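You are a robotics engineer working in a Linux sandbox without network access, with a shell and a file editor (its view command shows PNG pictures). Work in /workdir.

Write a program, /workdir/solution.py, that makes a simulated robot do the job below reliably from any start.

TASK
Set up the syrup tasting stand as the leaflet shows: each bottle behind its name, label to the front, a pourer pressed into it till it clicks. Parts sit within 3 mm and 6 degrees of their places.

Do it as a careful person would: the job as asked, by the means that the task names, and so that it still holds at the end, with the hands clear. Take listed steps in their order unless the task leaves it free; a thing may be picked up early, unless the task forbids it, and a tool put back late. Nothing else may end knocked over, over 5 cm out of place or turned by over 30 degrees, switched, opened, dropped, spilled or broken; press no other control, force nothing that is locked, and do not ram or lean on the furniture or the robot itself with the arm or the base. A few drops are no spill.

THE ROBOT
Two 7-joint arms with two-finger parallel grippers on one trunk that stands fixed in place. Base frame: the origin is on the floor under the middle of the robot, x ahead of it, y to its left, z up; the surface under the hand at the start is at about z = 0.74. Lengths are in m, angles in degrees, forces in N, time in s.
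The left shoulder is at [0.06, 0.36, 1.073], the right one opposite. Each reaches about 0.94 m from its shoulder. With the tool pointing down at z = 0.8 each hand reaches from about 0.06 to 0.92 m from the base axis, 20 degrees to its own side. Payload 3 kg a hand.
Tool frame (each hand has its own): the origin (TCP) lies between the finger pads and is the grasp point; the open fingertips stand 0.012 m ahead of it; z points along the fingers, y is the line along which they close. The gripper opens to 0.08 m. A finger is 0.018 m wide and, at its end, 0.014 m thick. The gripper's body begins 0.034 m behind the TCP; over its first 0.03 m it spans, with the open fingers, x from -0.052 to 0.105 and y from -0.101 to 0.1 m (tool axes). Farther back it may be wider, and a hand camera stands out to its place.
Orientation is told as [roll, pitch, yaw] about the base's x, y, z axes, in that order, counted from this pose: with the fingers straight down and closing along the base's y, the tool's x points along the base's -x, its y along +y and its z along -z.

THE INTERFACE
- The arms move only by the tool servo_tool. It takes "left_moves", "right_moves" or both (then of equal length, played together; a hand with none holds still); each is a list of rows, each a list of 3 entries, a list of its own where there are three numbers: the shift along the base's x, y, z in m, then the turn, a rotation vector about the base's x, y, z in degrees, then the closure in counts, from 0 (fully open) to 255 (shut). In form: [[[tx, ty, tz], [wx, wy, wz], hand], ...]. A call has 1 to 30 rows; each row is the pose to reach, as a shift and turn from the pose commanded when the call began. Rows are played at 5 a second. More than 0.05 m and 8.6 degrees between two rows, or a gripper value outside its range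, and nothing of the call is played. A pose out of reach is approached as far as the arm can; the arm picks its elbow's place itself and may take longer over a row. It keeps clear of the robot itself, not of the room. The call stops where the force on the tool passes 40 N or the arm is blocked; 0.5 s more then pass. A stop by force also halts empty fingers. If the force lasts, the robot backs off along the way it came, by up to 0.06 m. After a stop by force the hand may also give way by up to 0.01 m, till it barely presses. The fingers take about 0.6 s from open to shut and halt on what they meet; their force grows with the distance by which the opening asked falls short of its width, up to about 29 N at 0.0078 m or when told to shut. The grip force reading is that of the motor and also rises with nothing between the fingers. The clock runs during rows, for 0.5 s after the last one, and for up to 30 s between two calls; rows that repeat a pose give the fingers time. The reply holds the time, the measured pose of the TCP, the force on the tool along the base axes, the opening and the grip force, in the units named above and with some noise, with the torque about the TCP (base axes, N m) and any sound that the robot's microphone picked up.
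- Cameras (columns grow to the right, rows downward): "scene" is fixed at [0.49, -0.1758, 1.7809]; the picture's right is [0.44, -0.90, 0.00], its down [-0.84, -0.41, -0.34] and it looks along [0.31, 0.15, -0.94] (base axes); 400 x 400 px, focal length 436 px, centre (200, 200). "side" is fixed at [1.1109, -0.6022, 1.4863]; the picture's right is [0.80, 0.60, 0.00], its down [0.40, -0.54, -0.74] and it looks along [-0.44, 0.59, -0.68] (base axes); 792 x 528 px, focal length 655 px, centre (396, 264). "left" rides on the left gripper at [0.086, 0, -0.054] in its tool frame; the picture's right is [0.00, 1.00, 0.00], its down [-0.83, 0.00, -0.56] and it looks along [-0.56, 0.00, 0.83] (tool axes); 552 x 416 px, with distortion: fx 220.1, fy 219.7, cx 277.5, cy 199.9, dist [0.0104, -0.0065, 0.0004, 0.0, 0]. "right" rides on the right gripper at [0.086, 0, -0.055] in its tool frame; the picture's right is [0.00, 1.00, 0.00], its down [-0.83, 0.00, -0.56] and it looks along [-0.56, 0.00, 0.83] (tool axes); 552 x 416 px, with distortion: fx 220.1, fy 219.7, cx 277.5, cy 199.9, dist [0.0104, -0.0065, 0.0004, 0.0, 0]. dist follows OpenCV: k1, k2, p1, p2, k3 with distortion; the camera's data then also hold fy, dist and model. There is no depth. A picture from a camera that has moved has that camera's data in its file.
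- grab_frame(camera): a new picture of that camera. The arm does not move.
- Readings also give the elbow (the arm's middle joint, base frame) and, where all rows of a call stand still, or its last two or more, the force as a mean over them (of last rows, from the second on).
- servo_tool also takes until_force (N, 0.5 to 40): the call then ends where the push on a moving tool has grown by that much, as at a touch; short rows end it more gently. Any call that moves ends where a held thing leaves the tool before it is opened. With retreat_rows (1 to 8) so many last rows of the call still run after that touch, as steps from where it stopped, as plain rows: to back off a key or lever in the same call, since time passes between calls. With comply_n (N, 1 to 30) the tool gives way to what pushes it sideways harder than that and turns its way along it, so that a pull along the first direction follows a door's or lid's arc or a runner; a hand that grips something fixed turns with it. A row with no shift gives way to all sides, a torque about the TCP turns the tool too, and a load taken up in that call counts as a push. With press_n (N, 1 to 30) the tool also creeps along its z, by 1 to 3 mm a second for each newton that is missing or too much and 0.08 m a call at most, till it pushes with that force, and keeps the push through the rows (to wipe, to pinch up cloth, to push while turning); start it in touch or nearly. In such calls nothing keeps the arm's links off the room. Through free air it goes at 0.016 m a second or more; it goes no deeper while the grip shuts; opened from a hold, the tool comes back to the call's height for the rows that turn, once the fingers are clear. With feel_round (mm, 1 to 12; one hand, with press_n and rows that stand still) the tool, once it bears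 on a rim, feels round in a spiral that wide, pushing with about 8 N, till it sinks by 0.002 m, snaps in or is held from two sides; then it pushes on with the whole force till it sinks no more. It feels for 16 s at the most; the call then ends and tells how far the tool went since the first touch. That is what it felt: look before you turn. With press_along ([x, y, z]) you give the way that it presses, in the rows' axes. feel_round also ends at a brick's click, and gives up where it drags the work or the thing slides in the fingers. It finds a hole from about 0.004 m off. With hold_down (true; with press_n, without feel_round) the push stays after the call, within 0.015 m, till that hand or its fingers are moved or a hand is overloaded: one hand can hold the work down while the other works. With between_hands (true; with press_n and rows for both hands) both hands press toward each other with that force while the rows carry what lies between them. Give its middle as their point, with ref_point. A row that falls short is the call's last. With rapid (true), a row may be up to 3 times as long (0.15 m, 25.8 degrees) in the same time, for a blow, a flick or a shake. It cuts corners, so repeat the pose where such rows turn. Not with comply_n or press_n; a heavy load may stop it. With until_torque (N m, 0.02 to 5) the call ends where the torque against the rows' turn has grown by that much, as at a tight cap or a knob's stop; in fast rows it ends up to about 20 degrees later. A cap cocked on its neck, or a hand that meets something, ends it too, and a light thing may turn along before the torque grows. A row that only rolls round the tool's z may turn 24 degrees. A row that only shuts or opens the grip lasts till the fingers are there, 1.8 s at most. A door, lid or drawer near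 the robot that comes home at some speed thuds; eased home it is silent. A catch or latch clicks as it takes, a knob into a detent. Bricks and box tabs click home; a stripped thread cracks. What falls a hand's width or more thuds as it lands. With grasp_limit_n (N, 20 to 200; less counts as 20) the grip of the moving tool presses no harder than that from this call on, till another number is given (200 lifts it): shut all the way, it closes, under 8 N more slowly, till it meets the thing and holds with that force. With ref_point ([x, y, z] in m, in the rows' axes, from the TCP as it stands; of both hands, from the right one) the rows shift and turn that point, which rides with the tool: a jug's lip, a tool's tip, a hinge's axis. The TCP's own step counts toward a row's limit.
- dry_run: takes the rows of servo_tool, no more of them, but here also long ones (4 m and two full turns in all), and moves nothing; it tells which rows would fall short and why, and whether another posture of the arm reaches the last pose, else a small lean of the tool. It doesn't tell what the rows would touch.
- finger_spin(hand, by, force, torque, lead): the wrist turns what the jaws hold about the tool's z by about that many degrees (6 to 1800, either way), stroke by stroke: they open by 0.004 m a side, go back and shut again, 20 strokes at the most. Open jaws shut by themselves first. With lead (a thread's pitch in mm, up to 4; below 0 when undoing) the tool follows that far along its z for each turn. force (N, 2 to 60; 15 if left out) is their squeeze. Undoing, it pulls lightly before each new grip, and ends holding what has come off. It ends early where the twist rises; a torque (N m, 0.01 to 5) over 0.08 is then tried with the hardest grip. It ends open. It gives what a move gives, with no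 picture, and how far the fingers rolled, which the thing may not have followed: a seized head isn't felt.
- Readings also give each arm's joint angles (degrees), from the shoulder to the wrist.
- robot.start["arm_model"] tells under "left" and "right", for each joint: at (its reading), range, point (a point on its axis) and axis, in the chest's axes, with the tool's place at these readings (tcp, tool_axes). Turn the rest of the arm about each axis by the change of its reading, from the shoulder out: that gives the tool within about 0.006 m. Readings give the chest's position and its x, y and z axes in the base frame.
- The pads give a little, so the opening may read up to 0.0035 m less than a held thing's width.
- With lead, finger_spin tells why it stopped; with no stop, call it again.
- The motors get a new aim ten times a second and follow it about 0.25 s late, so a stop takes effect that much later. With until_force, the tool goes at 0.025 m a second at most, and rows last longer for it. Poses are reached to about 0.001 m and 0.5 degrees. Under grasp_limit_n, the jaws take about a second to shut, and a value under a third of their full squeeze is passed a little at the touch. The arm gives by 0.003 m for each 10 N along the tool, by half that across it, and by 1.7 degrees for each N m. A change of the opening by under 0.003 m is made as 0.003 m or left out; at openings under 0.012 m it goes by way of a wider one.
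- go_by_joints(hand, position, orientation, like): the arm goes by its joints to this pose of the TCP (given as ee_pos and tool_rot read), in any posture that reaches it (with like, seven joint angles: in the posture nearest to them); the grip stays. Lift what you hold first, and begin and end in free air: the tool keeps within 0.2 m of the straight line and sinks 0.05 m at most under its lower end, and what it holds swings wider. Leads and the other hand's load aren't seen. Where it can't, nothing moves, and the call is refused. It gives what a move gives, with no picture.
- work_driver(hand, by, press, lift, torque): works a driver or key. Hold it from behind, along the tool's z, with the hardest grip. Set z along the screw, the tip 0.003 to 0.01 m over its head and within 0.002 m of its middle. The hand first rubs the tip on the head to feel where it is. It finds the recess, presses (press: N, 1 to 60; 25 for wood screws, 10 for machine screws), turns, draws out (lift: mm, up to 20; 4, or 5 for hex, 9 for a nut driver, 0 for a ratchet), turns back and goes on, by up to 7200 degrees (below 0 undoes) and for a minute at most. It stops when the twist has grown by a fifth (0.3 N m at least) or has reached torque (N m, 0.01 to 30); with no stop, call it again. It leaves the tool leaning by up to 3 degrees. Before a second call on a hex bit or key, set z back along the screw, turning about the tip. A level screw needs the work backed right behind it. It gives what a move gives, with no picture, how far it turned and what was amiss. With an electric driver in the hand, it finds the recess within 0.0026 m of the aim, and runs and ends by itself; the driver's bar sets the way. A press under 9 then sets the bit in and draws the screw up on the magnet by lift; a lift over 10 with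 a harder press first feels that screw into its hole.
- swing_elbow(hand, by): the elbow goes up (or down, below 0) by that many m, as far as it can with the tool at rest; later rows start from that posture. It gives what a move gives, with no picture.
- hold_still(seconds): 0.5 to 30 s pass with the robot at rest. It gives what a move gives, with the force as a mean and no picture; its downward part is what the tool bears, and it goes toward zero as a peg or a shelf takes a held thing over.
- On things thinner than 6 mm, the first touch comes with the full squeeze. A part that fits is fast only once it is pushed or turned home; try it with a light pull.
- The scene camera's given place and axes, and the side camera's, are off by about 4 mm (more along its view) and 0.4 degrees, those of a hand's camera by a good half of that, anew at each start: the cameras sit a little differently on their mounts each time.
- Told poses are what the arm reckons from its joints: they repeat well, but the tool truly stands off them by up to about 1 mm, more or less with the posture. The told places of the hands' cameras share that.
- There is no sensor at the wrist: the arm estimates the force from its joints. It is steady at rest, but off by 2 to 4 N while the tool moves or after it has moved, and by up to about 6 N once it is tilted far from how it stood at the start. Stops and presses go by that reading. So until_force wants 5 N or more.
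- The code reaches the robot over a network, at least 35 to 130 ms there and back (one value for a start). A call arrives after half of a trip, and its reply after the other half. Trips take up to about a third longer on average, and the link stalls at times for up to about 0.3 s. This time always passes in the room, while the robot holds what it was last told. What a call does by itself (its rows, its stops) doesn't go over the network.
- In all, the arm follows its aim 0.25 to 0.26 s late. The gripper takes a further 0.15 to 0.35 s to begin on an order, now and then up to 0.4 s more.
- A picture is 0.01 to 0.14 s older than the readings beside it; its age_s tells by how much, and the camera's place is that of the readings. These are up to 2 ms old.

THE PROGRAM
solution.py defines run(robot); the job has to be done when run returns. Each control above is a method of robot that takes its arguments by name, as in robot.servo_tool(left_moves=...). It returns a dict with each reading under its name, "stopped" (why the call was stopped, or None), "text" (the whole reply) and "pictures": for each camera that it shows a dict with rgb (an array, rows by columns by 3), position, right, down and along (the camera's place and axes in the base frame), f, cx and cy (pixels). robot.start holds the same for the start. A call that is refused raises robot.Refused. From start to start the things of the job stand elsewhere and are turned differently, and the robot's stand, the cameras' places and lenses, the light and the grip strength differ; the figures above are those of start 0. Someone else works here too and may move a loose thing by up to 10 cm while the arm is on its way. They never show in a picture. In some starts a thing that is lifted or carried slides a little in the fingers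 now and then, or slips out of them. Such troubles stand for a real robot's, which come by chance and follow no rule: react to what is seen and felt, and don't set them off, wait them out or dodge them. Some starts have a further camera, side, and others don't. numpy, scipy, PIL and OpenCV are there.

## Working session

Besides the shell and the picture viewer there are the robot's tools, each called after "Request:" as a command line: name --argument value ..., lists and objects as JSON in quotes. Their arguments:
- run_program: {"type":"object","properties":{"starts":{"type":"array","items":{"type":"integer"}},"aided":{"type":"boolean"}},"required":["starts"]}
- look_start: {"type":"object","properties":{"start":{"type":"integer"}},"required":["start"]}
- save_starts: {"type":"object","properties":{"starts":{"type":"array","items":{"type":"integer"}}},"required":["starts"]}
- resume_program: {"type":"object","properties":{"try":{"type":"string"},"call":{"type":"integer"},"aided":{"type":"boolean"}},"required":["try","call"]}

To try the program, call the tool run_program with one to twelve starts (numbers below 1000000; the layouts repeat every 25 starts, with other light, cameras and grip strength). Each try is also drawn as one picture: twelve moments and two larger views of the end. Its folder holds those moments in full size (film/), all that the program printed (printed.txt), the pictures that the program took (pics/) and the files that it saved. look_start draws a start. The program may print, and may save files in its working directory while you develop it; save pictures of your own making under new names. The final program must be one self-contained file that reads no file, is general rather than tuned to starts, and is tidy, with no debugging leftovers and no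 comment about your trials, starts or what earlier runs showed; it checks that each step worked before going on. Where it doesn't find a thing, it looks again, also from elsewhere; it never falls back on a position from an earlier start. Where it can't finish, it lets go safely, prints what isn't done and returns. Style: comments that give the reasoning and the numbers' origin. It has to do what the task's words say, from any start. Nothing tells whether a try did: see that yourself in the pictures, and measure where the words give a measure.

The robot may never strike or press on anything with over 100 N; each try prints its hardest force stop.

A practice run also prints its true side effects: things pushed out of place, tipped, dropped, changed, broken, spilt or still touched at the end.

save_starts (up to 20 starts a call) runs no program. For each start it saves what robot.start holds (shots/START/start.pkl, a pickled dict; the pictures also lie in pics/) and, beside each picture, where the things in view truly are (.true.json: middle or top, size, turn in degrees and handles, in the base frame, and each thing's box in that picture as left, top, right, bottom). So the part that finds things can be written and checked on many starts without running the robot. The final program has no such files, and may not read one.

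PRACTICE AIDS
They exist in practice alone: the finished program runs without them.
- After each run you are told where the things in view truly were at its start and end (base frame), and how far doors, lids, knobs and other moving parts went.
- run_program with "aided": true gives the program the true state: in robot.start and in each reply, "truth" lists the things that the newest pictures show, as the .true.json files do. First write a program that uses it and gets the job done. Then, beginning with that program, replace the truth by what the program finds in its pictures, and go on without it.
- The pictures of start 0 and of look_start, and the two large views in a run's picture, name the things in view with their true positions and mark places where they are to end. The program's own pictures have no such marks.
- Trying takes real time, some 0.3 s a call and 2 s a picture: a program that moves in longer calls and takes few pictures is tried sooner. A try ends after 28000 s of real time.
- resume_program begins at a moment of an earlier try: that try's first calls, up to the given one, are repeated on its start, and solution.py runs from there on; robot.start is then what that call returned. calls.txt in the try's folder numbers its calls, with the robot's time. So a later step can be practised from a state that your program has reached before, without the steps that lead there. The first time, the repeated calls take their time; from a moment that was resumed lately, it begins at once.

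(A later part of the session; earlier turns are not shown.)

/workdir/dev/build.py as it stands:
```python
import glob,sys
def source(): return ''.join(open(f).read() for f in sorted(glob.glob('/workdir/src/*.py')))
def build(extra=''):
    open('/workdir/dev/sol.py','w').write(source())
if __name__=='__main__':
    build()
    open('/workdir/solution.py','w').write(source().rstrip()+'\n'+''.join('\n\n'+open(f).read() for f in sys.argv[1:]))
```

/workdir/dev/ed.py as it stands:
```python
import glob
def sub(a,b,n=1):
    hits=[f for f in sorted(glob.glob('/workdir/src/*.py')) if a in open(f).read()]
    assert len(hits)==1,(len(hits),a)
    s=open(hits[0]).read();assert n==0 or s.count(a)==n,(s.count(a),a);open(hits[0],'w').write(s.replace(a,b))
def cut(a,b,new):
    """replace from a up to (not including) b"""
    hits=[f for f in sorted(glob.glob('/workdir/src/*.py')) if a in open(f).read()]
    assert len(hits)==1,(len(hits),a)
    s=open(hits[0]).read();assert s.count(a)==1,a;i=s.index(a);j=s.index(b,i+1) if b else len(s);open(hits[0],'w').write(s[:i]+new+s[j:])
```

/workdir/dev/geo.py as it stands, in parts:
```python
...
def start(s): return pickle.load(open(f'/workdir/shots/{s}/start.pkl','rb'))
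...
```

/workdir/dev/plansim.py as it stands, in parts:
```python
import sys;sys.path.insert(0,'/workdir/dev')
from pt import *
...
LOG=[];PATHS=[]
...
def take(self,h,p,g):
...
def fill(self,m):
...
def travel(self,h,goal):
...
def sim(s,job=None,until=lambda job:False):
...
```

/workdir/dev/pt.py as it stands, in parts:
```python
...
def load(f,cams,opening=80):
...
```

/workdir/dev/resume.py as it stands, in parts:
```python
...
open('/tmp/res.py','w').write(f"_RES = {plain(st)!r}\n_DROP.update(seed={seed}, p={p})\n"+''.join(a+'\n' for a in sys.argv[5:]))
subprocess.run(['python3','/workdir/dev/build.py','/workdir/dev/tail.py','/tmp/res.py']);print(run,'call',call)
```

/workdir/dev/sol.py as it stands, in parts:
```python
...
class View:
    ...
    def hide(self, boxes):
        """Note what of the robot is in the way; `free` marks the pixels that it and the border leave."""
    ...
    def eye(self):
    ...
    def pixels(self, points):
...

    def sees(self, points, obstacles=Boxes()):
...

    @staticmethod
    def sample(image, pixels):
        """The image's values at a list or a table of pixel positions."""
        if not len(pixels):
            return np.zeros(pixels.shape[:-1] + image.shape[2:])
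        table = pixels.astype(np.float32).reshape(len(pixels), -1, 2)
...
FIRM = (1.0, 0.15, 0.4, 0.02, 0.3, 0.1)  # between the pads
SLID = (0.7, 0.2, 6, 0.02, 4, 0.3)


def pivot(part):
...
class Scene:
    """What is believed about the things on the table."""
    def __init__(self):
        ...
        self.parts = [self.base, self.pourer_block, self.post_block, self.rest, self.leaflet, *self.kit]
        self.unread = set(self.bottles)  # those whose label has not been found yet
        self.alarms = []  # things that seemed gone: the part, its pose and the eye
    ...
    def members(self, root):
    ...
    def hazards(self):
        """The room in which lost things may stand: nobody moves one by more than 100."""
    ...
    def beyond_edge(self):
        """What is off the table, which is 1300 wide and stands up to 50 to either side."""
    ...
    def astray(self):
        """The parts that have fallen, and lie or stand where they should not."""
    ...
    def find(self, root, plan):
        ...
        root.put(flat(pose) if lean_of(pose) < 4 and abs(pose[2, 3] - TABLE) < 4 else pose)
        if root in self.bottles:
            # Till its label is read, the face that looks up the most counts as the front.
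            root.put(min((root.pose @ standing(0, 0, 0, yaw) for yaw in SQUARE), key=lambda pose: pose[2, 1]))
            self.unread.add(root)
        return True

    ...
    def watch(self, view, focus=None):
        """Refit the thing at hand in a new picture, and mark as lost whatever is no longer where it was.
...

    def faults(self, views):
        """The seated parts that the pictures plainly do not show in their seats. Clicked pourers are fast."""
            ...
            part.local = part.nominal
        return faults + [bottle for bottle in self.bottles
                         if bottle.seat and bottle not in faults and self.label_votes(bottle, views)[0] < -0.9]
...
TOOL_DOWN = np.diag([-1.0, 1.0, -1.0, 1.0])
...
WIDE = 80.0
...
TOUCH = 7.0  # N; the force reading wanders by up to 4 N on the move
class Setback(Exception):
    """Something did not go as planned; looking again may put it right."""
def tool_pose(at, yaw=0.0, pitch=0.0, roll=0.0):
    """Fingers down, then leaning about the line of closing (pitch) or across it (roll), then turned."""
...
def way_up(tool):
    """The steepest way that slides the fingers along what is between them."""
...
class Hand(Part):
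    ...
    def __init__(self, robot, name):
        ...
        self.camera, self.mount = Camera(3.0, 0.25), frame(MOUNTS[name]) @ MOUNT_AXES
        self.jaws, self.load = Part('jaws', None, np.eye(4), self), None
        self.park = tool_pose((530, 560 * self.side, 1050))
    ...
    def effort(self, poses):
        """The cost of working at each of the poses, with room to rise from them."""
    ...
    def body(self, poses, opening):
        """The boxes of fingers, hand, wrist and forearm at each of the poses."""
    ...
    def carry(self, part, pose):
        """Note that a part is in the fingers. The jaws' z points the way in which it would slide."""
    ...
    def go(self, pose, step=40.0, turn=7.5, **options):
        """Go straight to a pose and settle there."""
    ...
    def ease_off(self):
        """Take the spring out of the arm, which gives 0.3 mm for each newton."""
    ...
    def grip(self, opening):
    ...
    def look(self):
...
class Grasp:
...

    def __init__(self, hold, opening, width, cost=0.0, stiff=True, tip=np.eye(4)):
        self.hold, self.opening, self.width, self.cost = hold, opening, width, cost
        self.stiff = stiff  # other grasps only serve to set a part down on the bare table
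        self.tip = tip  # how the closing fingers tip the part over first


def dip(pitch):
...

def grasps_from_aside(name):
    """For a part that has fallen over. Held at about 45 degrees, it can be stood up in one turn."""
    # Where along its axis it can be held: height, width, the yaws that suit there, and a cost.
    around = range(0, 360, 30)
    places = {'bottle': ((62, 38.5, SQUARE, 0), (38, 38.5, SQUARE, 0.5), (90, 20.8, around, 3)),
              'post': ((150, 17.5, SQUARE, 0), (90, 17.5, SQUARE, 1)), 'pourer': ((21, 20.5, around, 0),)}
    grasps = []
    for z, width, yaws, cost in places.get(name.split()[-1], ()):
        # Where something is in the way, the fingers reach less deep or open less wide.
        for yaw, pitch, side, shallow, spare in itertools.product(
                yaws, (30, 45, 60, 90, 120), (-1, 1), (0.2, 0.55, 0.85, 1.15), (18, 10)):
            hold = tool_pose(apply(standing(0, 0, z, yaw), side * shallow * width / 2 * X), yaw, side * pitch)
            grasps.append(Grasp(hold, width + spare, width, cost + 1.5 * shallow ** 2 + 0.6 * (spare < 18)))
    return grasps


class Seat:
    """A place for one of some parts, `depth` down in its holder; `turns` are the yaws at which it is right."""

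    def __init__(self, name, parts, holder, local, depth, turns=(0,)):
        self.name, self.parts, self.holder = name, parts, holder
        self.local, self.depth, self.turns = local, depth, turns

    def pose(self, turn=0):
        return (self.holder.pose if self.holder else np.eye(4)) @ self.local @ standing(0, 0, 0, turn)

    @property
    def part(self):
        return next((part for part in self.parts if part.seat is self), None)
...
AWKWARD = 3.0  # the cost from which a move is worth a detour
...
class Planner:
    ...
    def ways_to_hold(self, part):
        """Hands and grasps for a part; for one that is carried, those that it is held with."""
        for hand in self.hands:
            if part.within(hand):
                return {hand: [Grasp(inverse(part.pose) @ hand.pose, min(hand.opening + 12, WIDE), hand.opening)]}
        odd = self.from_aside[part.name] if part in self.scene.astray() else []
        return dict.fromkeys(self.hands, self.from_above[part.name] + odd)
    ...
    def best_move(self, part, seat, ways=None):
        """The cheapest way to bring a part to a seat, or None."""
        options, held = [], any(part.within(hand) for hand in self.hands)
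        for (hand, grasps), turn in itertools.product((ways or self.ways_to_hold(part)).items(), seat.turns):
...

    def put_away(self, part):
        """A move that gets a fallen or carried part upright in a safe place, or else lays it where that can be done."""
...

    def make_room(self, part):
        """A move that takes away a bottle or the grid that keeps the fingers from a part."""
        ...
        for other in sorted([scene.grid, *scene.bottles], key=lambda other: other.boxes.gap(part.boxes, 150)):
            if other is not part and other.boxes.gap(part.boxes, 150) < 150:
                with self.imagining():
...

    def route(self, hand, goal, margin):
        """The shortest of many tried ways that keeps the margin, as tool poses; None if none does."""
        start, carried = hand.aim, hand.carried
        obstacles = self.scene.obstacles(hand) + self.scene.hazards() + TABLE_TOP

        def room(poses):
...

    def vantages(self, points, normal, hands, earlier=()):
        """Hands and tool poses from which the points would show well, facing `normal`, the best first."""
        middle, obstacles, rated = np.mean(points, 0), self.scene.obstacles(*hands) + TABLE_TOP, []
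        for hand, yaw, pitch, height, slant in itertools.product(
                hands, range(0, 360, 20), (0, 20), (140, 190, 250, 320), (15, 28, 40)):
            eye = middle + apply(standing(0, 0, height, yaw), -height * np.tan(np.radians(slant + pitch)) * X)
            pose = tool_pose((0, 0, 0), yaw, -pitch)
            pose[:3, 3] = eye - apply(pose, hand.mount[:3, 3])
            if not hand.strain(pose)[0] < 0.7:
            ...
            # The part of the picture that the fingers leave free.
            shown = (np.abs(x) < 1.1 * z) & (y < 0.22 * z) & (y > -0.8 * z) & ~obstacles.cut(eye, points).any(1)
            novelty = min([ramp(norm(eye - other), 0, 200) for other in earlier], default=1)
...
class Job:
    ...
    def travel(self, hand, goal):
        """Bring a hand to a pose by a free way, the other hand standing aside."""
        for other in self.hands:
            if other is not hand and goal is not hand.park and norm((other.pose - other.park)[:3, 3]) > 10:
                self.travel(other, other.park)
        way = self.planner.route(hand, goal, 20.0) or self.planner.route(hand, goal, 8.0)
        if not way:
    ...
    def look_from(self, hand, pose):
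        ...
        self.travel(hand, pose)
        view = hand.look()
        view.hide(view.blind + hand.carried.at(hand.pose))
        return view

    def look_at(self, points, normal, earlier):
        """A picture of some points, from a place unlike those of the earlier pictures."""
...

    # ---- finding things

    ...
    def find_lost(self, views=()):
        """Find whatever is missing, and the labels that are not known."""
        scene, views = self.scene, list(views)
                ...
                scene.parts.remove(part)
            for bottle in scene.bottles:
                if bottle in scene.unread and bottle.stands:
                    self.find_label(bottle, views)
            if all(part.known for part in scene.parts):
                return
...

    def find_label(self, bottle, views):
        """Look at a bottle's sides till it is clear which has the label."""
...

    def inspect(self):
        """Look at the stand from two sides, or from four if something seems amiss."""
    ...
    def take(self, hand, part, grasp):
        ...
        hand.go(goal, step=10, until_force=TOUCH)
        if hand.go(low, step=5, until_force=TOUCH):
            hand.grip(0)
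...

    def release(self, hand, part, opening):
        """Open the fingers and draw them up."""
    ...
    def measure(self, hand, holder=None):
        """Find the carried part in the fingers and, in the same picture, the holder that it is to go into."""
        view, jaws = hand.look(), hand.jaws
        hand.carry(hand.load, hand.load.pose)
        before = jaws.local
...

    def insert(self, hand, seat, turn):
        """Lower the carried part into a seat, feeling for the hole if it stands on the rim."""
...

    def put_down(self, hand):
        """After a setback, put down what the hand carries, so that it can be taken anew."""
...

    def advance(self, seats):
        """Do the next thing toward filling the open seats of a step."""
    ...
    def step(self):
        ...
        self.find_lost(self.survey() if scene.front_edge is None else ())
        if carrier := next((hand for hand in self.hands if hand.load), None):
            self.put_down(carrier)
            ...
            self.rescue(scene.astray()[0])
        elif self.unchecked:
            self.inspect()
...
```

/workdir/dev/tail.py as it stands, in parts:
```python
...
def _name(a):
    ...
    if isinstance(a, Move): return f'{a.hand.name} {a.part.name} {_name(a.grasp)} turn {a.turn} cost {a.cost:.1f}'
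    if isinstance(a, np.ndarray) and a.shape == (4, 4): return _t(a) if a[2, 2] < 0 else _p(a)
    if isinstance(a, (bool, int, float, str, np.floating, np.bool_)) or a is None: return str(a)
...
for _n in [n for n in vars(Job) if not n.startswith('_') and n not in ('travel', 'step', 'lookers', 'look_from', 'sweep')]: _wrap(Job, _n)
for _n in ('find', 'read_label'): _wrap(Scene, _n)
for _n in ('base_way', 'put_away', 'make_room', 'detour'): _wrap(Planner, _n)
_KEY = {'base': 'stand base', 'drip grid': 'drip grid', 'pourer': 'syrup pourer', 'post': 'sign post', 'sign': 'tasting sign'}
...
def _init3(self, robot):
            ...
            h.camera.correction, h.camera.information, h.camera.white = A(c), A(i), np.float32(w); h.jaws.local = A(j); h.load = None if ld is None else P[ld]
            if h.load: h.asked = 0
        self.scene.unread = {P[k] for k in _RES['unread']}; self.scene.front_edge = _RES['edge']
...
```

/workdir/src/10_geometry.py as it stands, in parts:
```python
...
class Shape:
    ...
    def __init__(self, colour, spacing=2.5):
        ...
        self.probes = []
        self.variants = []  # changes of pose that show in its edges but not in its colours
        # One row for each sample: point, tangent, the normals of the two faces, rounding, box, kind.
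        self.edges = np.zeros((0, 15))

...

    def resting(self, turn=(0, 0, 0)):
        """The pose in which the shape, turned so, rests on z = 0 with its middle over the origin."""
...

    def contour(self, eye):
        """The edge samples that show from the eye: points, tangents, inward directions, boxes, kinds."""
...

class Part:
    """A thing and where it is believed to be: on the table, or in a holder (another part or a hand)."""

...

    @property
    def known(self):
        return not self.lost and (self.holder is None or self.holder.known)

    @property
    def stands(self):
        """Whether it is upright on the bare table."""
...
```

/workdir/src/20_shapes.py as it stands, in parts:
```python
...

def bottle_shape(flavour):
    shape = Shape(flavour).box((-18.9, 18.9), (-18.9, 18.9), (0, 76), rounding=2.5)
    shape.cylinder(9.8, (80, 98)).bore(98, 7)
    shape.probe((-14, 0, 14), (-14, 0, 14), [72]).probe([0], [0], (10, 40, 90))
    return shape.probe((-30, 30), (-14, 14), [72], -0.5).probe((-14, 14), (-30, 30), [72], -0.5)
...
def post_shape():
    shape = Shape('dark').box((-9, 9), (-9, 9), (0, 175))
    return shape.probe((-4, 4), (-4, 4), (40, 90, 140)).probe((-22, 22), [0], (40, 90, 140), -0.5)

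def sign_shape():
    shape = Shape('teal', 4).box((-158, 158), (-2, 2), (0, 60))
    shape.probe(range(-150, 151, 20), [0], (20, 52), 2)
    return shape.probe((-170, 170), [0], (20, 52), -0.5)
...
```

View /workdir/v/a.png

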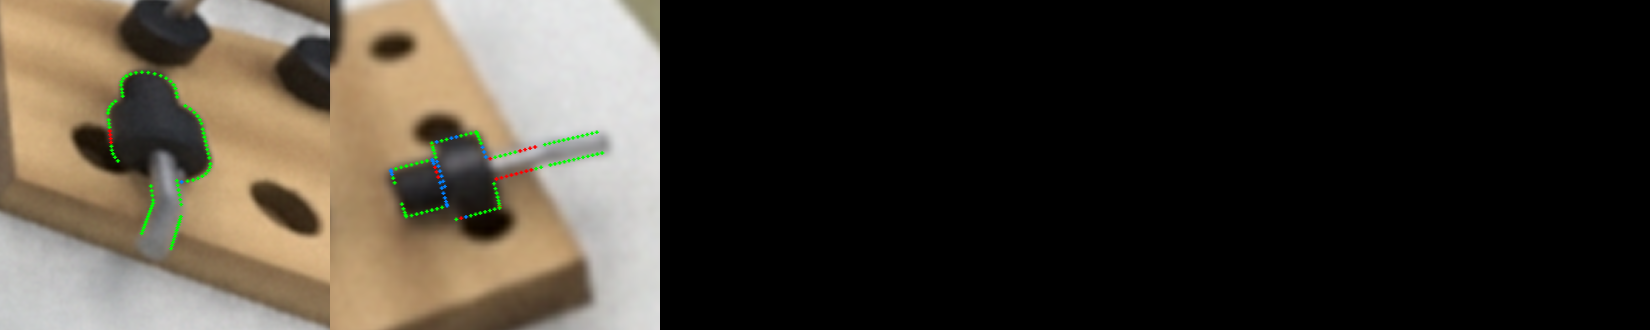

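```bash
cd /workdir && cat > /tmp/e.py <<'E'
import sys;sys.path.insert(0,'/workdir/dev')
from ed import *
# ---------------- shapes
sub('''        self.variants = []  # changes of pose that show in its edges but not in its colours
''','''        self.variants = []  # changes of pose that show in its edges but not in its colours
        self.telltale = None
''')
cut('    def resting(self, turn','    def contour(self','''    def lying(self, pose):
        """The stable pose on z = 0, with its middle over the origin, that is nearest to an attitude."""
        sizes = np.ptp(self.boxes.limits(), axis=0)
        up = max((sign * axis for axis in np.eye(3)[sizes < 1.5 * sizes.min()] for sign in (1, -1)),
                 key=lambda axis: axis @ pose[2, :3])
        turn = unit(np.cross(up + 1e-6 * Y, Z)) * angle(up, Z)
        low, high = self.boxes.at(frame(turn=turn)).limits()
        return frame((*-(low + high)[:2] / 2, -low[2]), turn)

''')
sub('''class Part:
''','''class Telltale:
    """What tells the `twins` apart, poses that have the same outline: patches that are paler than the first one.

    The patches face -y once turned by one of the `yaws`. A gap is pale only when the table shows through it."""

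    def __init__(self, twins, patches, yaws=(0,), gap=False):
        self.twins, self.gap = twins, gap
        self.sides = [standing(0, 0, 0, yaw) for yaw in yaws]
        self.points = np.array([point for patch in patches for point in itertools.product(*patch)], float)
        self.count = len(patches)


class Part:
''')
sub('''def bottle_shape(flavour):
''','''def upside_down(height):
    return frame(height * Z, 180 * Y)


def bottle_shape(flavour):
''')
sub('''    shape.probe((-14, 0, 14), (-14, 0, 14), [72])''','''    # The label is pale paper round a coloured emblem.
    shape.telltale = Telltale([standing(0, 0, 0, yaw) for yaw in SQUARE], [
        ((x - 1, x, x + 1), [-19.2], (z - 2, z, z + 2)) for x, z in ((0, 41), *itertools.product((-12, 12), (32, 48)))])
    shape.probe((-14, 0, 14), (-14, 0, 14), [72])''')
sub('''    return shape.probe((-4, 4), (-4, 4), (40, 90, 140))''','''    # The slot for the sign runs along x; it is 4.6 wide and 28 deep.
    shape.telltale = Telltale([end @ standing(0, 0, 0, yaw) for end in (np.eye(4), upside_down(175)) for yaw in (0, 90)],
                              [(xs, [0], (164, 167, 170)) for xs in ((-6, 6), (-0.5, 0.5))], (90, 270), gap=True)
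    return shape.probe((-4, 4), (-4, 4), (40, 90, 140))''')
sub('''    shape.probe(range(-150, 151, 20), [0], (20, 52), 2)''','''    # On both faces the white heading stands from 27 to 43, and the band under it is bare.
    shape.telltale = Telltale([np.eye(4), upside_down(60)],
                              [(range(-90, 91, 3), [-2], zs) for zs in ((20, 23), (37, 40))], (0, 180))
    shape.probe(range(-150, 151, 20), [0], (20, 52), 2)''')
sub('''SLID = (0.7, 0.2, 6, 0.02, 4, 0.3)
''','''SLID = (0.7, 0.2, 6, 0.02, 4, 0.3)
OFFERED = (2.5, 1.5, 4, 6, 4, 2)  # between the other hand's pads
''')
# ---------------- scene
sub("self.unread = set(self.bottles)  # those whose label has not been found yet","self.unread = set()  # the parts of which it is not yet known which way round they are")
sub('''        if root in self.bottles:
            # Till its label is read, the face that looks up the most counts as the front.
            root.put(min((root.pose @ standing(0, 0, 0, yaw) for yaw in SQUARE), key=lambda pose: pose[2, 1]))
            self.unread.add(root)
''','''        if root.shape.telltale:
            root.put(max((root.pose @ twin for twin in root.shape.telltale.twins), key=lambda pose: pose[2, 2]))
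            self.unread.add(root)
''')
cut('''        return faults + [bottle for bottle''','','''        return faults + [part for part in seated if part.shape.telltale and part not in faults
                         and self.votes(part, views)[0] < -0.9]

    def votes(self, part, views):
        """For each of a part's twin poses, the pictures' votes for (+) or against (-) it."""
        telltale, others = part.shape.telltale, self.obstacles(part).grown(2)
        votes = np.zeros(len(telltale.twins))
        for (k, twin), side, view in itertools.product(enumerate(telltale.twins), telltale.sides, views):
            face = part.pose @ twin @ side
            points = apply(face, telltale.points)
            sight = view.eye - points.mean(0)
            across, back, _ = unit(sight) @ face[:3, :3]
            # A face seen from far, or at a grazing angle, is too blurred to have a full vote.
            weight = ramp(-back, 0.2, 0.4) * ramp(norm(sight), 800, 450)
            if telltale.gap:
                weight *= ramp(abs(across), 0.12, 0.07) * ramp(norm(sight), 400, 300) * view.sees(
                    4 * points - 3 * view.eye, others + self.beyond_edge()).all()
            if weight and view.sees(points, others).all():
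                # The pale patches are paler by 0.2 of white or more; mirror images on bare glaze by under 0.1.
                plain, *pale = view.sample(view.rgb, view.pixels(points)).min(1).reshape(telltale.count, -1).mean(1)
                votes[k] += weight * np.clip((min(pale) - plain - 0.08) / 0.07, -1, 1)
        return votes
''')
# ---------------- hand
sub("self.jaws, self.load = Part('jaws', None, np.eye(4), self), None","self.jaws, self.load, self.grasp = Part('jaws', None, np.eye(4), self), None, None")
sub('''    @property
    def carried(self):''','''    @property
    def parked(self):
        return norm((self.pose - self.park)[:3, 3]) < 10

    @property
    def carried(self):''')
# ---------------- plan
sub('''    def __init__(self, hold, opening, width, cost=0.0, stiff=True, tip=np.eye(4)):''','''    def __init__(self, hold, opening, width, cost=0.0, stiff=True, tip=np.eye(4), flush=False):''')
sub('''        self.tip = tip  # how the closing fingers tip the part over first
''','''        self.tip = tip  # how the closing fingers tip the part over first
        self.flush = flush  # the fingertips have to go right down to what the part lies on
''')
cut('def grasps_from_aside(name):','class Seat:','''def grasps_from_aside(name):
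    """For a part that has fallen over. Held at about 45 degrees, it can be stood up in one turn."""
    around, across_y, across_x = range(0, 360, 15), (0, 180), (90, 270)
    # Where along its length it can be held, the width, the yaws, how far the TCP stays from its axis, and a cost.
    axis, places = {
        'bottle': (np.eye(4), [(62, 38.5, SQUARE, (4, 10, 16, 22), 0), (38, 38.5, SQUARE, (4, 10, 16, 22), 0.5),
                               (90, 20.8, around[::2], (2, 6), 3)]),
        'pourer': (np.eye(4), [(17, 20.5, around, (1.5, 4.5, 6.5), 0), (38, 6, around[::2], (2, 5), 2)]),
        'post': (np.eye(4), [(87.5 + z, 17.5, SQUARE, (3, 6, 9, 12), abs(z) / 30) for z in (0, -30, 30, -70, 70)]),
        'grid': (frame(8 * Z, 90 * Y), [(z, width, yaws, offsets, abs(z) / 60) for z in (0, -50, 50, -100, 100)
                                        for width, yaws, offsets in ((29.4, across_y, (7, 10, 13)),
                                                                     (16, across_x, (6, 12, 18)))]),
        'sign': (frame(30 * Z, 90 * Y), [(z, width, yaws, offsets, abs(z) / 60) for z in (-40, 40, -80, 80, -120, 120)
                                         for width, yaws, offsets in ((3.5, across_y, (12, 24)),
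                                                                      (60, across_x, (12.5,)))])
    }.get(name.split()[-1], (None, ()))
    grasps = []
    for z, width, yaws, offsets, cost in places:
        # Where something is in the way, the fingers reach less deep or open less wide.
        for yaw, pitch, side, (rank, offset), spare in itertools.product(
                yaws, (30, 45, 65, 90, 115, 135), (-1, 1), enumerate(offsets), (18, 10)):
            hold = axis @ tool_pose(apply(standing(0, 0, z, yaw), side * offset * X), yaw, side * pitch)
            grasps.append(Grasp(hold, width + spare, width, cost + 0.2 * rank ** 2 + 0.6 * (spare < 18), False,
                                flush=width == 60))
    return grasps


''')
sub('''    @staticmethod
    def above(part, pose, tool):
        """The tool backed off from a part in that pose till its fingertips are well above it."""
        up = way_up(tool)
''','''    def other(self, hand):
        return self.hands[hand is self.hands[0]]

    def carrier(self, part):
        return next((hand for hand in self.hands if part.within(hand)), None)

    def above(self, part, pose, tool):
        """The tool backed off from a part in that pose till its fingertips are well clear of it."""
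        up = -tool[:3, 2] if self.carrier(part) else way_up(tool)
''')
sub('''        for hand in self.hands:
            if part.within(hand):
                return {hand: [Grasp(inverse(part.pose) @ hand.pose, min(hand.opening + 12, WIDE), hand.opening)]}
''','''        if hand := self.carrier(part):
            return {hand: [Grasp(inverse(part.pose) @ hand.pose, min(hand.opening + 12, WIDE), hand.opening,
                                 stiff=hand.grasp.stiff)]}
''')
sub("options, held = [], any(part.within(hand) for hand in self.hands)","options, held = [], self.carrier(part)")
cut('    def put_away(self, part):','    def make_room','''    def put_right(self, part, ways=None):
        """A move that brings a fallen or carried part to an open seat, or None."""
        moves = [self.best_move(part, seat, ways) for seat in self.open_seats() if part in seat.parts]
        return min(filter(None, moves), key=lambda move: move.cost, default=None)

    def put_away(self, part):
        """A move that gets a fallen or carried part upright in a safe place, or None."""
        return self.best_move(part, self.homes[part]) if part in self.homes else self.set_aside(part)

    def lay_aside(self, part):
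        """A move that lays a part on the open table, where it can be taken in other ways."""
        return self.set_aside(part, part.boxes.grown(30), part.shape.lying(part.pose))

    def takers(self, part, giver):
        """The grasps with which the other hand could take a part from the giver and go on, with their costs."""
        taker, rated = self.other(giver), []
        with self.imagining():
            part.put(part.pose, giver)
            for grasp in (grasp for grasp in self.from_above[part.name] if grasp.stiff and grasp.tip[2, 2] == 1):
                if part not in self.homes:
                    rated.append((grasp.cost + lean_of(grasp.hold @ TOOL_DOWN) / 20, grasp))
                elif move := self.put_right(part, {taker: [grasp]}):
                    rated.append((move.cost, grasp))
                elif move := self.best_move(part, self.homes[part], {taker: [grasp]}):
                    rated.append((move.cost + AWKWARD, grasp))
        return rated

    def meeting(self, part):
        """How to pass a part from hand to hand: the giver's move into the air and the taker's grasp, or None."""
        scene, pairs = self.scene, []
        for giver, grasps in self.ways_to_take(part).items():
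            costs = [grasp.cost for grasp in grasps] + giver.effort(part.pose @ [grasp.hold for grasp in grasps])
            pairs += [(min(costs[k], 20) + cost, giver, grasps[k], taken)
                      for cost, taken in self.takers(part, giver) for k in np.argsort(costs)[:150]]
        # Low over the bare table and well inside its edge, a part comes to least harm if it slips.
        spots = np.array(list(itertools.product(scene.front_edge + np.arange(60, 260, 60), range(-300, 301, 100),
                                                TABLE + np.arange(150, 340, 60))))
        others = scene.obstacles(part) + TABLE_TOP
        risks = ((spots[:, 2] - TABLE) / 150 + norm(spots - part.pose[:3, 3]) / 400
                 + ramp(scene.obstacles(part).room(spots[:, :2]), 120, 20) + ramp(spots[:, 0] - scene.front_edge, 160, 40))
        turns = [tool_pose((0, 0, 0), *angles) @ TOOL_DOWN
                 for angles in itertools.product((-30, 0, 30), (-20, 0), (-12, 0, 12))]
        places = (np.array([frame(spot) for spot in spots])[:, None] @ turns).reshape(-1, 4, 4)

        def plans():
            for cost, giver, held, taken in sorted(pairs, key=lambda pair: pair[0]):
                taker, holds = self.other(giver), (held.hold, taken.hold)
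                # Each hand comes or goes along its fingers.
                ways = [[hold @ frame(-back * Z) for back in (0, 10, 30, 60)] for hold in holds]
                gap = min((finger_boxes(held.opening) + HAND).at(ways[0]).gap(
                    (finger_boxes(taken.opening) + HAND).at(ways[1]), 8), HAND.at(holds[0]).gap(HAND.at(holds[1])) / 3)
                if gap < 2 or angle(held.hold[:3, 2], taken.hold[:3, 2]) > 115:
                    continue
                # The two tools lean alike, each away from its own arm.
                up = -unit(held.hold[:3, 2] + taken.hold[:3, 2])
                left = square_to(up, giver.side * (apply(held.hold, -150 * Z) - apply(taken.hold, -150 * Z)))
                level = np.eye(4)
                level[:3, :3] = np.cross(left, up), left, up
                poses = places @ level @ frame(-(held.hold + taken.hold)[:3, 3] / 2)
                costs = np.repeat(risks, len(turns)) + giver.effort(poses @ holds[0]) + taker.effort(poses @ holds[1])
                for k in (k for k in np.argsort(costs)[:300] if np.isfinite(costs[k])):
                    bodies = [hand.body(poses[k] @ way[::3], WIDE) for hand, way in zip((giver, taker), ways)]
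                    if (bodies[0] + bodies[1] + part.shape.boxes.at(poses[k])).gap(others) >= 30:
                        yield Move(cost + costs[k] + 2 * ramp(gap, 6, 2), giver, part, held,
                                   Seat('the air', [], None, poses[k], 0), 0), taken
                        break

        return min(itertools.islice(plans(), 30), key=lambda plan: plan[0].cost, default=None)

''')
sub('''            if other is not part and other.boxes.gap(part.boxes, 150) < 150:''','''            if other is not part and len(scene.members(other)) == 1 and other.boxes.gap(part.boxes, 150) < 150:''')
sub('''        obstacles = self.scene.obstacles(hand) + self.scene.hazards() + TABLE_TOP
''','''        obstacles = self.scene.obstacles(hand) + self.scene.hazards() + self.in_the_way(hand) + TABLE_TOP
''')
sub('''    def route(self, hand, goal, margin):''','''    def in_the_way(self, hand):
        """The boxes of the other hand, unless it stands aside."""
        other = self.other(hand)
        return Boxes() if other.parked else other.body(other.pose, other.opening)

    def route(self, hand, goal, margin):''')
cut('    def vantages(self, points','        for hand, yaw, pitch, height','''    def vantages(self, points, normal, hands, earlier=(), across=0 * Z):
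        """Hands and tool poses from which the points would show well, facing `normal`, the best first.

        To look through a gap, the eye is kept in the plane square to `across`."""
        middle, rated = np.mean(points, 0), []
        obstacles = self.scene.obstacles(*hands) + TABLE_TOP + together(
            hand.body(hand.pose, hand.opening) for hand in self.hands if hand.load and hand not in hands)
        hiding = Boxes(*(values[~obstacles.contain_each(middle)] for values in (obstacles.poses, obstacles.halves)))
''')
sub('''            pose = tool_pose((0, 0, 0), yaw, -pitch)
''','''            eye -= across * (across @ (eye - middle))
            pose = tool_pose((0, 0, 0), yaw, -pitch)
''')
sub('''        hiding = Boxes(*(values[~obstacles.contain_each(middle)] for values in (obstacles.poses, obstacles.halves)))
''','''        # What the points lie in does not hide them.
        hides = ~obstacles.cut(middle, middle[None] + 0.01)[0]
''')
sub("& (y > -0.8 * z) & ~obstacles.cut(eye, points).any(1)","& (y > -0.8 * z) & ~(obstacles.cut(eye, points) & hides).any(1)")
# ---------------- job
cut('''        for other in self.hands:
            if other is not hand and goal''','''        way = self.planner.route''','''        other = self.planner.other(hand)
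        if goal is not hand.park and not other.parked and not other.load:
            self.travel(other, other.park)
''')
cut('''        view = hand.look()
        view.hide(view.blind + hand.carried''','    # ---- finding things','''        view, other = hand.look(), self.planner.other(hand)
        view.hide(view.blind + hand.carried.at(hand.pose) + self.planner.in_the_way(hand))
        if other.load:
            self.scene.refit_load(other, view, OFFERED, OFFERED)
        return view

    def look_at(self, points, normal, earlier, hands=None, across=0 * Z):
        """A picture of some points, from a place unlike those of the earlier pictures."""
        places = self.planner.vantages(points, normal, hands or self.lookers(), [view.eye for view in earlier], across)
        for hand, pose in itertools.islice(places, 8):
            if self.planner.route(hand, pose, 8.0):
                return self.look_from(hand, pose)
        raise Setback('there is no place to look from')

''')
sub('''            for bottle in scene.bottles:
                if bottle in scene.unread and bottle.stands:
                    self.find_label(bottle, views)
''','''            for part in scene.kit:
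                # A bottle or post that lies is read once it has been picked up.
                if part in scene.unread and part.known and not part.holder and (
                        part is scene.sign or part.stands or part in scene.posts and lean_of(part.pose) < 20):
                    self.read(part, views)
''')
sub('"""Find whatever is missing, and the labels that are not known."""','"""Find whatever is missing, and which way round it is."""')
cut('    def find_label(self','    def inspect(self','''    def read(self, part, views):
        """Look at a part till it is clear which of its twin poses it has, and turn its frame to the likeliest."""
        scene, telltale, carrier = self.scene, part.shape.telltale, self.planner.carrier(part)
        votes, tries, extra = scene.votes(part, views), np.zeros(len(telltale.twins)), []
        faces = [max((part.pose @ twin @ side for side in telltale.sides), key=lambda face: face[:3, 1] @ (X - 2 * Z))
                 for twin in telltale.twins]
        # Faces toward the robot are the easiest to see, and a post's lower end cannot be seen through at all.
        ease = np.array([-np.inf if telltale.gap and face[2, 2] < -0.3 else 0.1 * face[0, 1] for face in faces])

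        def clear():
            # Either one twin's telltale shows, or it is plainly missing in all the others.
            second, best = np.sort(votes)[-2:]
            return best >= 0 and best - second > 0.9

        while part.known and not clear() and (votes + ease).max() > -0.8:
            if len(extra) == 6:
                part.lost = not carrier
                raise Setback(f'it does not show which way round the {part.name} is')
            k = (votes + ease - 0.6 * tries).argmax()
            tries[k] += 1
            extra.append(self.look_at(apply(faces[k], telltale.points - 3 * Y), -faces[k][:3, 1], extra,
                                      carrier and [self.planner.other(carrier)], faces[k][:3, 0] * telltale.gap))
            scene.watch(extra[-1])
            votes += scene.votes(part, extra[-1:])
        if part.known:
            part.put(part.pose @ telltale.twins[votes.argmax()], part.holder)
            scene.unread -= {part} if clear() else set()

''')
cut('''        if hand.go(low, step=5, until_force=TOUCH):''','    def release(self','''        if hand.go(low, step=5, until_force=TOUCH) and grasp.flush:
            hand.go(low @ frame(4.5 * Z), step=1.5, until_force=TOUCH)
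        if norm((hand.pose - low)[:3, 3]) < (6 if grasp.flush else 2.5):
            if grasp.flush:
                hand.ease_off()
            hand.grip(0)
            if abs(hand.opening - grasp.width) < 2.5:
                # The pads centre the part and square it up; along them it stays where it stood.
                off = inverse(hand.pose) @ low
                off = frame(off[:3, 3] * (1, 0, 1), rotation_vector(off) * Y)
                hand.carry(part, hand.pose @ off @ inverse(grasp.hold))
                hand.grasp = grasp
                return goal
            hand.grip(grasp.opening)
        hand.go(goal, step=10)
        grasp.cost += 1
        if not self.planner.carrier(part):
            # It may have been pushed, or knocked out of its holder.
            part.put(part.pose)
            part.lost = True
        raise Setback(f'the fingers did not get hold of the {part.name}')

''')
cut('''        view, jaws = hand.look(), hand.jaws
''','    def insert(self','''        view = hand.look()
        self.scene.refit_load(hand, view, FIRM, SLID)
        self.scene.watch(view, holder)

''')
sub('''    def faults(self, views):''','''    def refit_load(self, hand, view, firmly, loosely):
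        """Find a carried part in the fingers, with one doubt if they have held it fast and another if not."""
        hand.carry(hand.load, hand.load.pose)
        jaws, before = hand.jaws, hand.jaws.local

        def attempt(drop, doubt, reaches):
            jaws.local = before @ frame(drop * Z)
            count, share = fit([view], self.parts, {jaws: doubt}, reaches=reaches, noise=1.5)[hand.load]
            return count * share, jaws.local, hand.load.pose

        # The part may have slid down or swung between the pads; a fit that says so has to be clearly better.
        firm = attempt(0, firmly, (4, 3, 2, 2))
        slid = max((attempt(drop, loosely, (8, 5, 3, 2, 2)) for drop in range(0, 29, 7)), key=lambda entry: entry[0])
        jaws.local = (slid if slid[0] > 1.08 * firm[0] + 3 and hand.load.shape.apart(slid[2], firm[2]) > 2 else firm)[1]

    def faults(self, views):''')
cut('    def put_down(self, hand):','    def advance(self','''    def hand_over(self, move, grasp):
        """Pass a part to the other hand, which takes it with a grasp that suits its seat."""
        scene, planner, giver, part = self.scene, self.planner, move.hand, move.part
        if not giver.load:
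            giver.go(self.take(giver, part, move.grasp), step=8)
        self.travel(giver, move.seat.pose() @ inverse(part.pose) @ giver.pose)
        if part in scene.unread and part in scene.posts:
            pose = part.pose
            self.read(part, [])
            # If it is another way round than was thought, the hands have to meet in another way.
            if part in scene.unread or norm(rotation_vector(inverse(pose) @ part.pose)) > 45:
                return
        self.take(planner.other(giver), part, grasp)
        self.release(giver, part, move.grasp.opening)
        self.travel(giver, giver.park)
        if part not in scene.unread and (move := planner.put_right(part)):
            self.fill(move)

    def rescue(self, part):
        """Bring a part that has fallen, or is still in the fingers after a setback, a step nearer to its seat."""
        scene, planner = self.scene, self.planner
        ways = [planner.put_right, planner.put_away]
        if hand := planner.carrier(part):
            self.measure(hand)
            hand.go(shifted(hand.aim, 40 * Z), step=8)
            # The hold may be what went wrong, so it is better taken anew.
            ways.reverse()
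        if part in scene.unread:
            ways = [planner.put_away] * (part in scene.bottles)
        self.unchecked = True
        if move := next(filter(None, (way(part) for way in ways)), None):
            self.fill(move)
        elif meeting := planner.meeting(part):
            self.hand_over(*meeting)
        elif move := planner.lay_aside(part) or not hand and planner.make_room(part):
            self.fill(move)
        else:
            part.lost = not hand
            raise Setback(f'nothing can be done with the {part.name}')

''')
cut('''        if carrier := next((hand for hand in self.hands if hand.load), None):''','''        elif self.unchecked:''','''        # Of fallen parts, the uppermost may lie on the others.
        if parts := ([hand.load for hand in self.hands if hand.load]
                     or sorted(scene.astray(), key=lambda part: -part.boxes.limits()[:, 2].sum())):
            self.rescue(parts[0])
''')
E
python3 /tmp/e.py; python3 dev/build.py; python3 -c "
import sys;sys.path.insert(0,'dev');import sol"; sed -i "s/for _n in ('find', 'read_label')/for _n in ('find', 'votes')/; s/('base_way', 'put_away', 'make_room', 'detour')/('base_way', 'put_away', 'make_room', 'detour', 'meeting', 'lay_aside')/" dev/tail.py; python3 - <<'E'
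s=open('/workdir/dev/tail.py').read()
s=s.replace("""    if isinstance(a, np.ndarray) and a.shape == (4, 4):""","""    if isinstance(a, tuple) and len(a) == 2 and isinstance(a[0], Move): return f'{_name(a[0])} at {_p(a[0].seat.pose())} taker {_name(a[1])}'
    if isinstance(a, np.ndarray) and a.ndim == 1 and len(a) <= 4: return str(a)
    if isinstance(a, np.ndarray) and a.shape == (4, 4):""")
s=s.replace("if h.load: h.asked = 0","if h.load: h.asked = 0; h.grasp = Grasp(np.eye(4), 0, 0, stiff=False)")
open('/workdir/dev/tail.py','w').write(s)
E
cat dev/fallsim.py dev/plansim.py
```

```text
import sys;sys.path.insert(0,'/workdir/dev')
from plansim import *
import plansim,io
for s in map(int,sys.argv[1:]):
    rng=np.random.default_rng(s);k=rng.integers(1,5)
    with contextlib.redirect_stdout(io.StringIO()):
        job=sim(s,until=lambda j:sum(b.seat is not None for b in j.scene.bottles)>=k)
    S,P=job.scene,job.planner;m=P.next_move(P.open_seats())
    if not m: continue
    for trial in range(5):
        with P.imagining():
            b=m.part;a,z=b.pose[:2,3],m.seat.pose()[:2,3]
            for _ in range(500):
                xy=a+(z-a)*np.clip(rng.uniform(-.3,1.3),0,1)+rng.normal(0,35,2)
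                on=S.base.boxes.grown(-8).contain(np.array([[*xy,755]]))[0]
                pose=standing(*xy,TABLE+(26.5 if on else 0),rng.uniform(0,360))@b.shape.resting(-90*X)
                if b.shape.boxes.at(pose).gap(S.obstacles(b))>0.2 and xy[0]>545:break
            b.put(pose);print(f'  {"base" if on else "table"}({xy[0]:.0f},{xy[1]:.0f},{yaw_of(pose):.0f}) gap {b.boxes.gap(S.obstacles(b,exactly=S.base if on else None)):.0f}',end=' ')
            for h in job.hands:h.aim=h.local=h.park;h.load=None
            sim(s,job,until=lambda j:not S.astray())
import sys;sys.path.insert(0,'/workdir/dev')
from pt import *
import geo,types
LEAF={0:(930,274,-86),2:(945,253,-104),4:(996,406,-90),8:(915,280,-98),11:(1011,253,-102),13:(975,298,-74),1:(933,370,-84),3:(975,292,-92),6:(939,427,-100),9:(930,334,-84),12:(978,361,-80),16:(963,274,-84)}
def make(s):
    robot=types.SimpleNamespace(start=geo.start(s));job=Job(robot);S=job.scene;T=geo.truth(s)
    def of(n): return [t for t in T if n in t['name']]
    def pose(t): return standing(t['centre'][0]*1000,t['centre'][1]*1000,740,t['yaw'])
    S.base.put(pose(of('base')[0]));S.grid.put(pose(of('grid')[0]))
    for b in S.bottles:b.put(pose(of(b.name.split()[0])[0]))
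    P=of('syrup');c=np.mean([t['centre'] for t in P],0);S.pourer_block.put(pose(dict(centre=c,yaw=P[0]['yaw']))@frame((0,5,0)))
    P=of('sign post');S.post_block.put(pose(dict(centre=np.mean([t['centre'] for t in P],0),yaw=P[0]['yaw'])))
    S.rest.put(pose(of('tasting sign')[0]))
    if s in LEAF: S.leaflet.put(standing(*LEAF[s][:2],740,LEAF[s][2]))
    else: S.leaflet.put(S.rest.pose@frame((-50,85,0)))
    S.unread=set();S.front_edge=531.
    for h in job.hands:h.aim=h.local=h.park
    return job
LOG=[];PATHS=[]
def _play(self,poses,**k):
    assert not poses or np.isfinite(self.strain(poses[-1])[0]) or LOG.append('STRAIN') or 1
    if self.load: self.top=max(getattr(self,'top',0),max(self.load.shape.boxes.at(p@inverse(self.pose)@self.load.pose).limits()[0,2] for p in poses))
    self.aim=self.local=poses[-1]
    if not self.load:self.opening=self.asked if self.asked else self.want
    self.clicked=True;return True
Hand.play=_play;Hand.raise_elbow=lambda s:None;Hand.look=lambda s:types.SimpleNamespace(hide=lambda b:None,blind=Boxes(),eye=(s.pose@s.mount)[:3,3])
Scene.watch=lambda *a:None;Scene.faults=lambda *a:[];Job.measure=lambda *a:None;Job.review=lambda s:[]
def _fl(self,views=()):
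    for p in self.scene.parts:
        if p.lost:
            low,high=p.boxes.limits();self.look_at(np.array([(x,y,high[2]+3) for x in (low[0]-60,high[0]+60) for y in (low[1]-60,high[1]+60)]),Z,[]);p.lost=False
Job.find_lost=_fl
_take=Job.take
def take(self,h,p,g):
    h.want=g.width
    if p is self.scene.base: LOG.append(f'BASE({p.pose[0,3]:.0f},{p.pose[1,3]:.0f},{yaw_of(p.pose):.0f})[{h.name[0]}{g.width:.0f}:{g.cost:.1f}]')
    return _take(self,h,p,g)
Job.take=take
_fill=Job.fill
def fill(self,m):
    h,p,g,seat=m.hand,m.part,m.grasp,m.seat;h.top=0
    LOG.append(('' if seat.holder else 'PARK-' if seat.local[2,2]>.9 else 'LAY-')+f'{p.name[:3]}{h.name[0].upper()}{m.cost:.1f}'+('n' if g.width==20.8 else 'c' if g.width==20.5 else '')+(f'p{lean_of(g.hold@TOOL_DOWN):.0f}' if lean_of(g.hold@TOOL_DOWN)>25 else ''))
    _fill(self,m)
    if h.top>740+150 and p.name!='sign':LOG[-1]+=f'^{h.top-740:.0f}'
Job.fill=fill
_tr=Job.travel
def travel(self,h,goal):
    try:_tr(self,h,goal)
    except Setback:
        ob=lambda p,S=self.scene:[(q.name[:7],round((h.body(p,h.opening if h.load else WIDE)+h.carried.at(p)).gap(q.boxes))) for q in S.parts if not q.within(h) and (h.body(p,h.opening if h.load else WIDE)+h.carried.at(p)).gap(q.boxes)<20]
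        LOG.append(f'[{bool(h.load)} {h.coordinates(h.aim).round()} {ob(h.aim)} > {h.coordinates(goal).round()} {ob(goal)} s{h.strain(goal)}]');raise
Job.travel=travel
def sim(s,job=None,until=lambda job:False):
    job=job or make(s);t0=time.time();LOG.clear();n=0
    for _ in range(40):
        try:
            if until(job) or not job.step():break
        except Setback as e:
            LOG.append(f'!{e}!');n+=1
            if n>0:LOG.append('FAIL');break
    B=job.scene.base.pose
    print(s,f'{time.time()-t0:.0f}s',' '.join(LOG),f'({B[0,3]:.0f},{B[1,3]:.0f},{yaw_of(B):.0f})',flush=True);return job
if __name__=='__main__':
    for s in map(int,sys.argv[1:]): sim(s)
```

```bash
cd /workdir && python3 - <<'E'
s=open('dev/plansim.py').read()
s=s.replace("Job.review=lambda s:[]\n","""Job.review=lambda s:[];Scene.refit_load=lambda *a:None
TRUE={}
def _votes(self,part,views):
    v=np.zeros(len(part.shape.telltale.twins))
    for k,tw in enumerate(part.shape.telltale.twins):
        for side,view in itertools.product(part.shape.telltale.sides,views):
            face=part.pose@tw@side;sight=view.eye-apply(face,part.shape.telltale.points).mean(0);a,b,_=unit(sight)@face[:3,:3]
            R=(TRUE['frame'].T@(TRUE['acc']@tw)[:3,:3])
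            v[k]+=ramp(-b,.2,.4)*ramp(abs(a),.12,.07)*(1 if R[2,2]>.9 and abs(R[0,0])>.9 else -1)
    return v
Scene.votes=_votes
_read=Job.read
def read(self,part,views):
    p=part.pose;LOG.append('READ');_read(self,part,views);TRUE['acc']=TRUE['acc']@inverse(p)@part.pose
Job.read=read
_ho=Job.hand_over
def ho(self,m,g):
    LOG.append(f'PASS{m.hand.name[0].upper()}{m.cost:.1f}w{m.grasp.width:.0f}p{angle(m.grasp.hold[:3,2],g.hold[:3,2]):.0f}@{m.seat.pose()[:3,3].round().astype(int)}');_ho(self,m,g)
Job.hand_over=ho
""")
open('dev/plansim.py','w').write(s)
E
cat > dev/fallsim.py <<'E'
"""fallsim.py kind trials start..."""
import sys;sys.path.insert(0,'/workdir/dev')
from plansim import *
import plansim,io
kind,N=sys.argv[1],int(sys.argv[2])
for s in map(int,sys.argv[3:]):
    rng=np.random.default_rng(s);k=dict(grid=0,bottle=rng.integers(1,6),pourer=rng.integers(6,11),post=rng.integers(11,13),sign=13)[kind]
    with contextlib.redirect_stdout(io.StringIO()):
        job=sim(s,until=lambda j:sum(b.seat is not None for b in j.scene.kit)>=k)
    S,P=job.scene,job.planner;m=P.next_move(P.open_seats())
    if not m: continue
    for trial in range(N):
        with P.imagining():
            b=m.part;a,z=b.pose[:2,3],m.seat.pose()[:2,3]
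            for _ in range(2000):
                xy=a+(z-a)*np.clip(rng.uniform(-.3,1.3),0,1)+rng.normal(0,45,2)
                under=[q for q in S.parts if 'wood'==q.shape.colour and q.boxes.grown(-4).contain(np.array([[*xy,750]]))[0]]
                turn=frame(turn=-90*X)@standing(0,0,0,rng.uniform(0,360) if kind=='pourer' else 0) if kind!='grid' else frame(turn=rng.choice([90,180])*X)
                rest=b.shape.lying(turn) if kind!='pourer' else frame((0,-25,10.8))@turn
                pose=standing(*xy,under[0].boxes.limits()[1,2] if under else TABLE,rng.uniform(0,360))@rest
                if b.shape.boxes.at(pose).gap(S.obstacles(b,exactly=under[0] if under else None))>0.2 and xy[0]>545:break
            b.put(pose);print(f'  {under[0].name if under else "table"}({xy[0]:.0f},{xy[1]:.0f},{yaw_of(pose):.0f}) gap {b.boxes.gap(S.obstacles(b,exactly=under[0] if under else None)):.0f}',end=' ')
            if kind=='post': S.unread={b};TRUE.update(acc=np.eye(4),frame=b.shape.telltale.twins[rng.integers(4)][:3,:3])
            for h in job.hands:h.aim=h.local=h.park;h.load=None
            sim(s,job,until=lambda j:b.seat or b.stands)
            S.unread=set()
E
(timeout 500 python3 dev/fallsim.py pourer 4 1 2 3 > /tmp/f1.txt 2>&1 &  timeout 500 sh -c 'python3 dev/fallsim.py post 3 1 2; python3 dev/fallsim.py sign 3 1 2' > /tmp/f2.txt 2>&1; wait); cat /tmp/f1.txt /tmp/f2.txt | cut -c1-330
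```

```text
  table(595,-297,90) gap 2 1 1s PASSR8.7w20p90@[ 591 -318  867] pouL0.0 (673,25,-80)
  pourer block(652,-276,-148) gap 18 1 2s PASSR8.4w20p90@[ 591 -318  867] pouL0.0 (673,25,-80)
  pourer block(667,-276,-94) gap 2 1 2s !nothing can be done with the pourer! FAIL (673,25,-80)
  table(769,34,-155) gap 15 1 4s !nothing can be done with the pourer! FAIL (673,25,-80)
  base(701,-80,-156) gap 14 2 4s PARK-minR1.0 !there is no place to look from! FAIL (633,-139,-98)
  pourer block(692,-367,122) gap 8 2 2s PASSR7.9w20p90@[711  77 872] pouL0.0^175 (633,-139,-98)
  base(687,-89,110) gap 8 2 6s !nothing can be done with the pourer! FAIL (633,-139,-98)
  pourer block(606,-372,-34) gap 30 2 3s PARK-carR1.3 !there is no place to look from! FAIL (633,-139,-98)
  base(672,3,-9) gap 23 3 11s PARK-minL1.0 LAY-pouL4.8cp115 PASSL9.6w20p90@[771  19 868] pouR0.3^165 minL0.0 pouR0.0 (612,-15,-91)
  base(670,17,176) gap 9 3 6s !nothing can be done with the pourer! FAIL (612,-15,-91)
  pourer block(689,-219,-135) gap 5 3 4s !nothing can be done with the pourer! FAIL (612,-15,-91)
  pourer block(707,-325,-152) gap 1 3 1s !nothing can be done with the pourer! FAIL (612,-15,-91)
  table(799,-301,152) gap 22 1 5s PASSR7.7w18p100@[771  22 852] READ PASSR7.3w18p80@[599 210 831] posL0.2^201 (673,25,-80)
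  table(724,188,10) gap 1 1 4s PASSL9.3w18p110@[591 375 778] READ !it does not show which way round the post is! FAIL (673,25,-80)
  table(576,87,-165) gap 1 1 3s !nothing can be done with the post! FAIL (673,25,-80)
  table(592,74,-98) gap 30 2 3s PASSL5.1w18p80@[651 290 811] READ PASSL5.8w18p70@[651 296 819] posR0.5^245 (633,-139,-98)
  table(785,-193,-114) gap 4 2 4s PASSR5.3w18p70@[651 104 819] READ PASSR5.6w18p70@[651 104 819] posL0.5^185 (633,-139,-98)
  table(751,25,-128) gap 20 2 3s PASSR13.1w18p115@[651 115 883] [True [695.  68. 792. 142.  45.   0.] [('lemon b', 11)] > [651. 133. 895. -90.  46.   0.] [] s[0.]] !the right hand has no free way! FAIL (633,-139,-98)
  sign rest(832,296,101) gap 30 1 1s PASSL7.9w60p90@[636 300 859] sigR0.4 (673,25,-80)
  table(833,53,-99) gap 14 1 0s !nothing can be done with the sign! FAIL (673,25,-80)
  table(800,191,-53) gap 21 1 1s PASSL9.4w60p90@[648  -9 980] sigR0.4 (673,25,-80)
  sign rest(824,154,-84) gap 28 2 1s PASSL7.3w60p90@[677 210 849] sigR0.0 (633,-139,-98)
  table(829,-11,140) gap 22 2 0s !nothing can be done with the sign! FAIL (633,-139,-98)
  table(771,79,-63) gap 3 2 1s PASSL7.9w60p90@[726   7 980] sigR0.0 (633,-139,-98)
```

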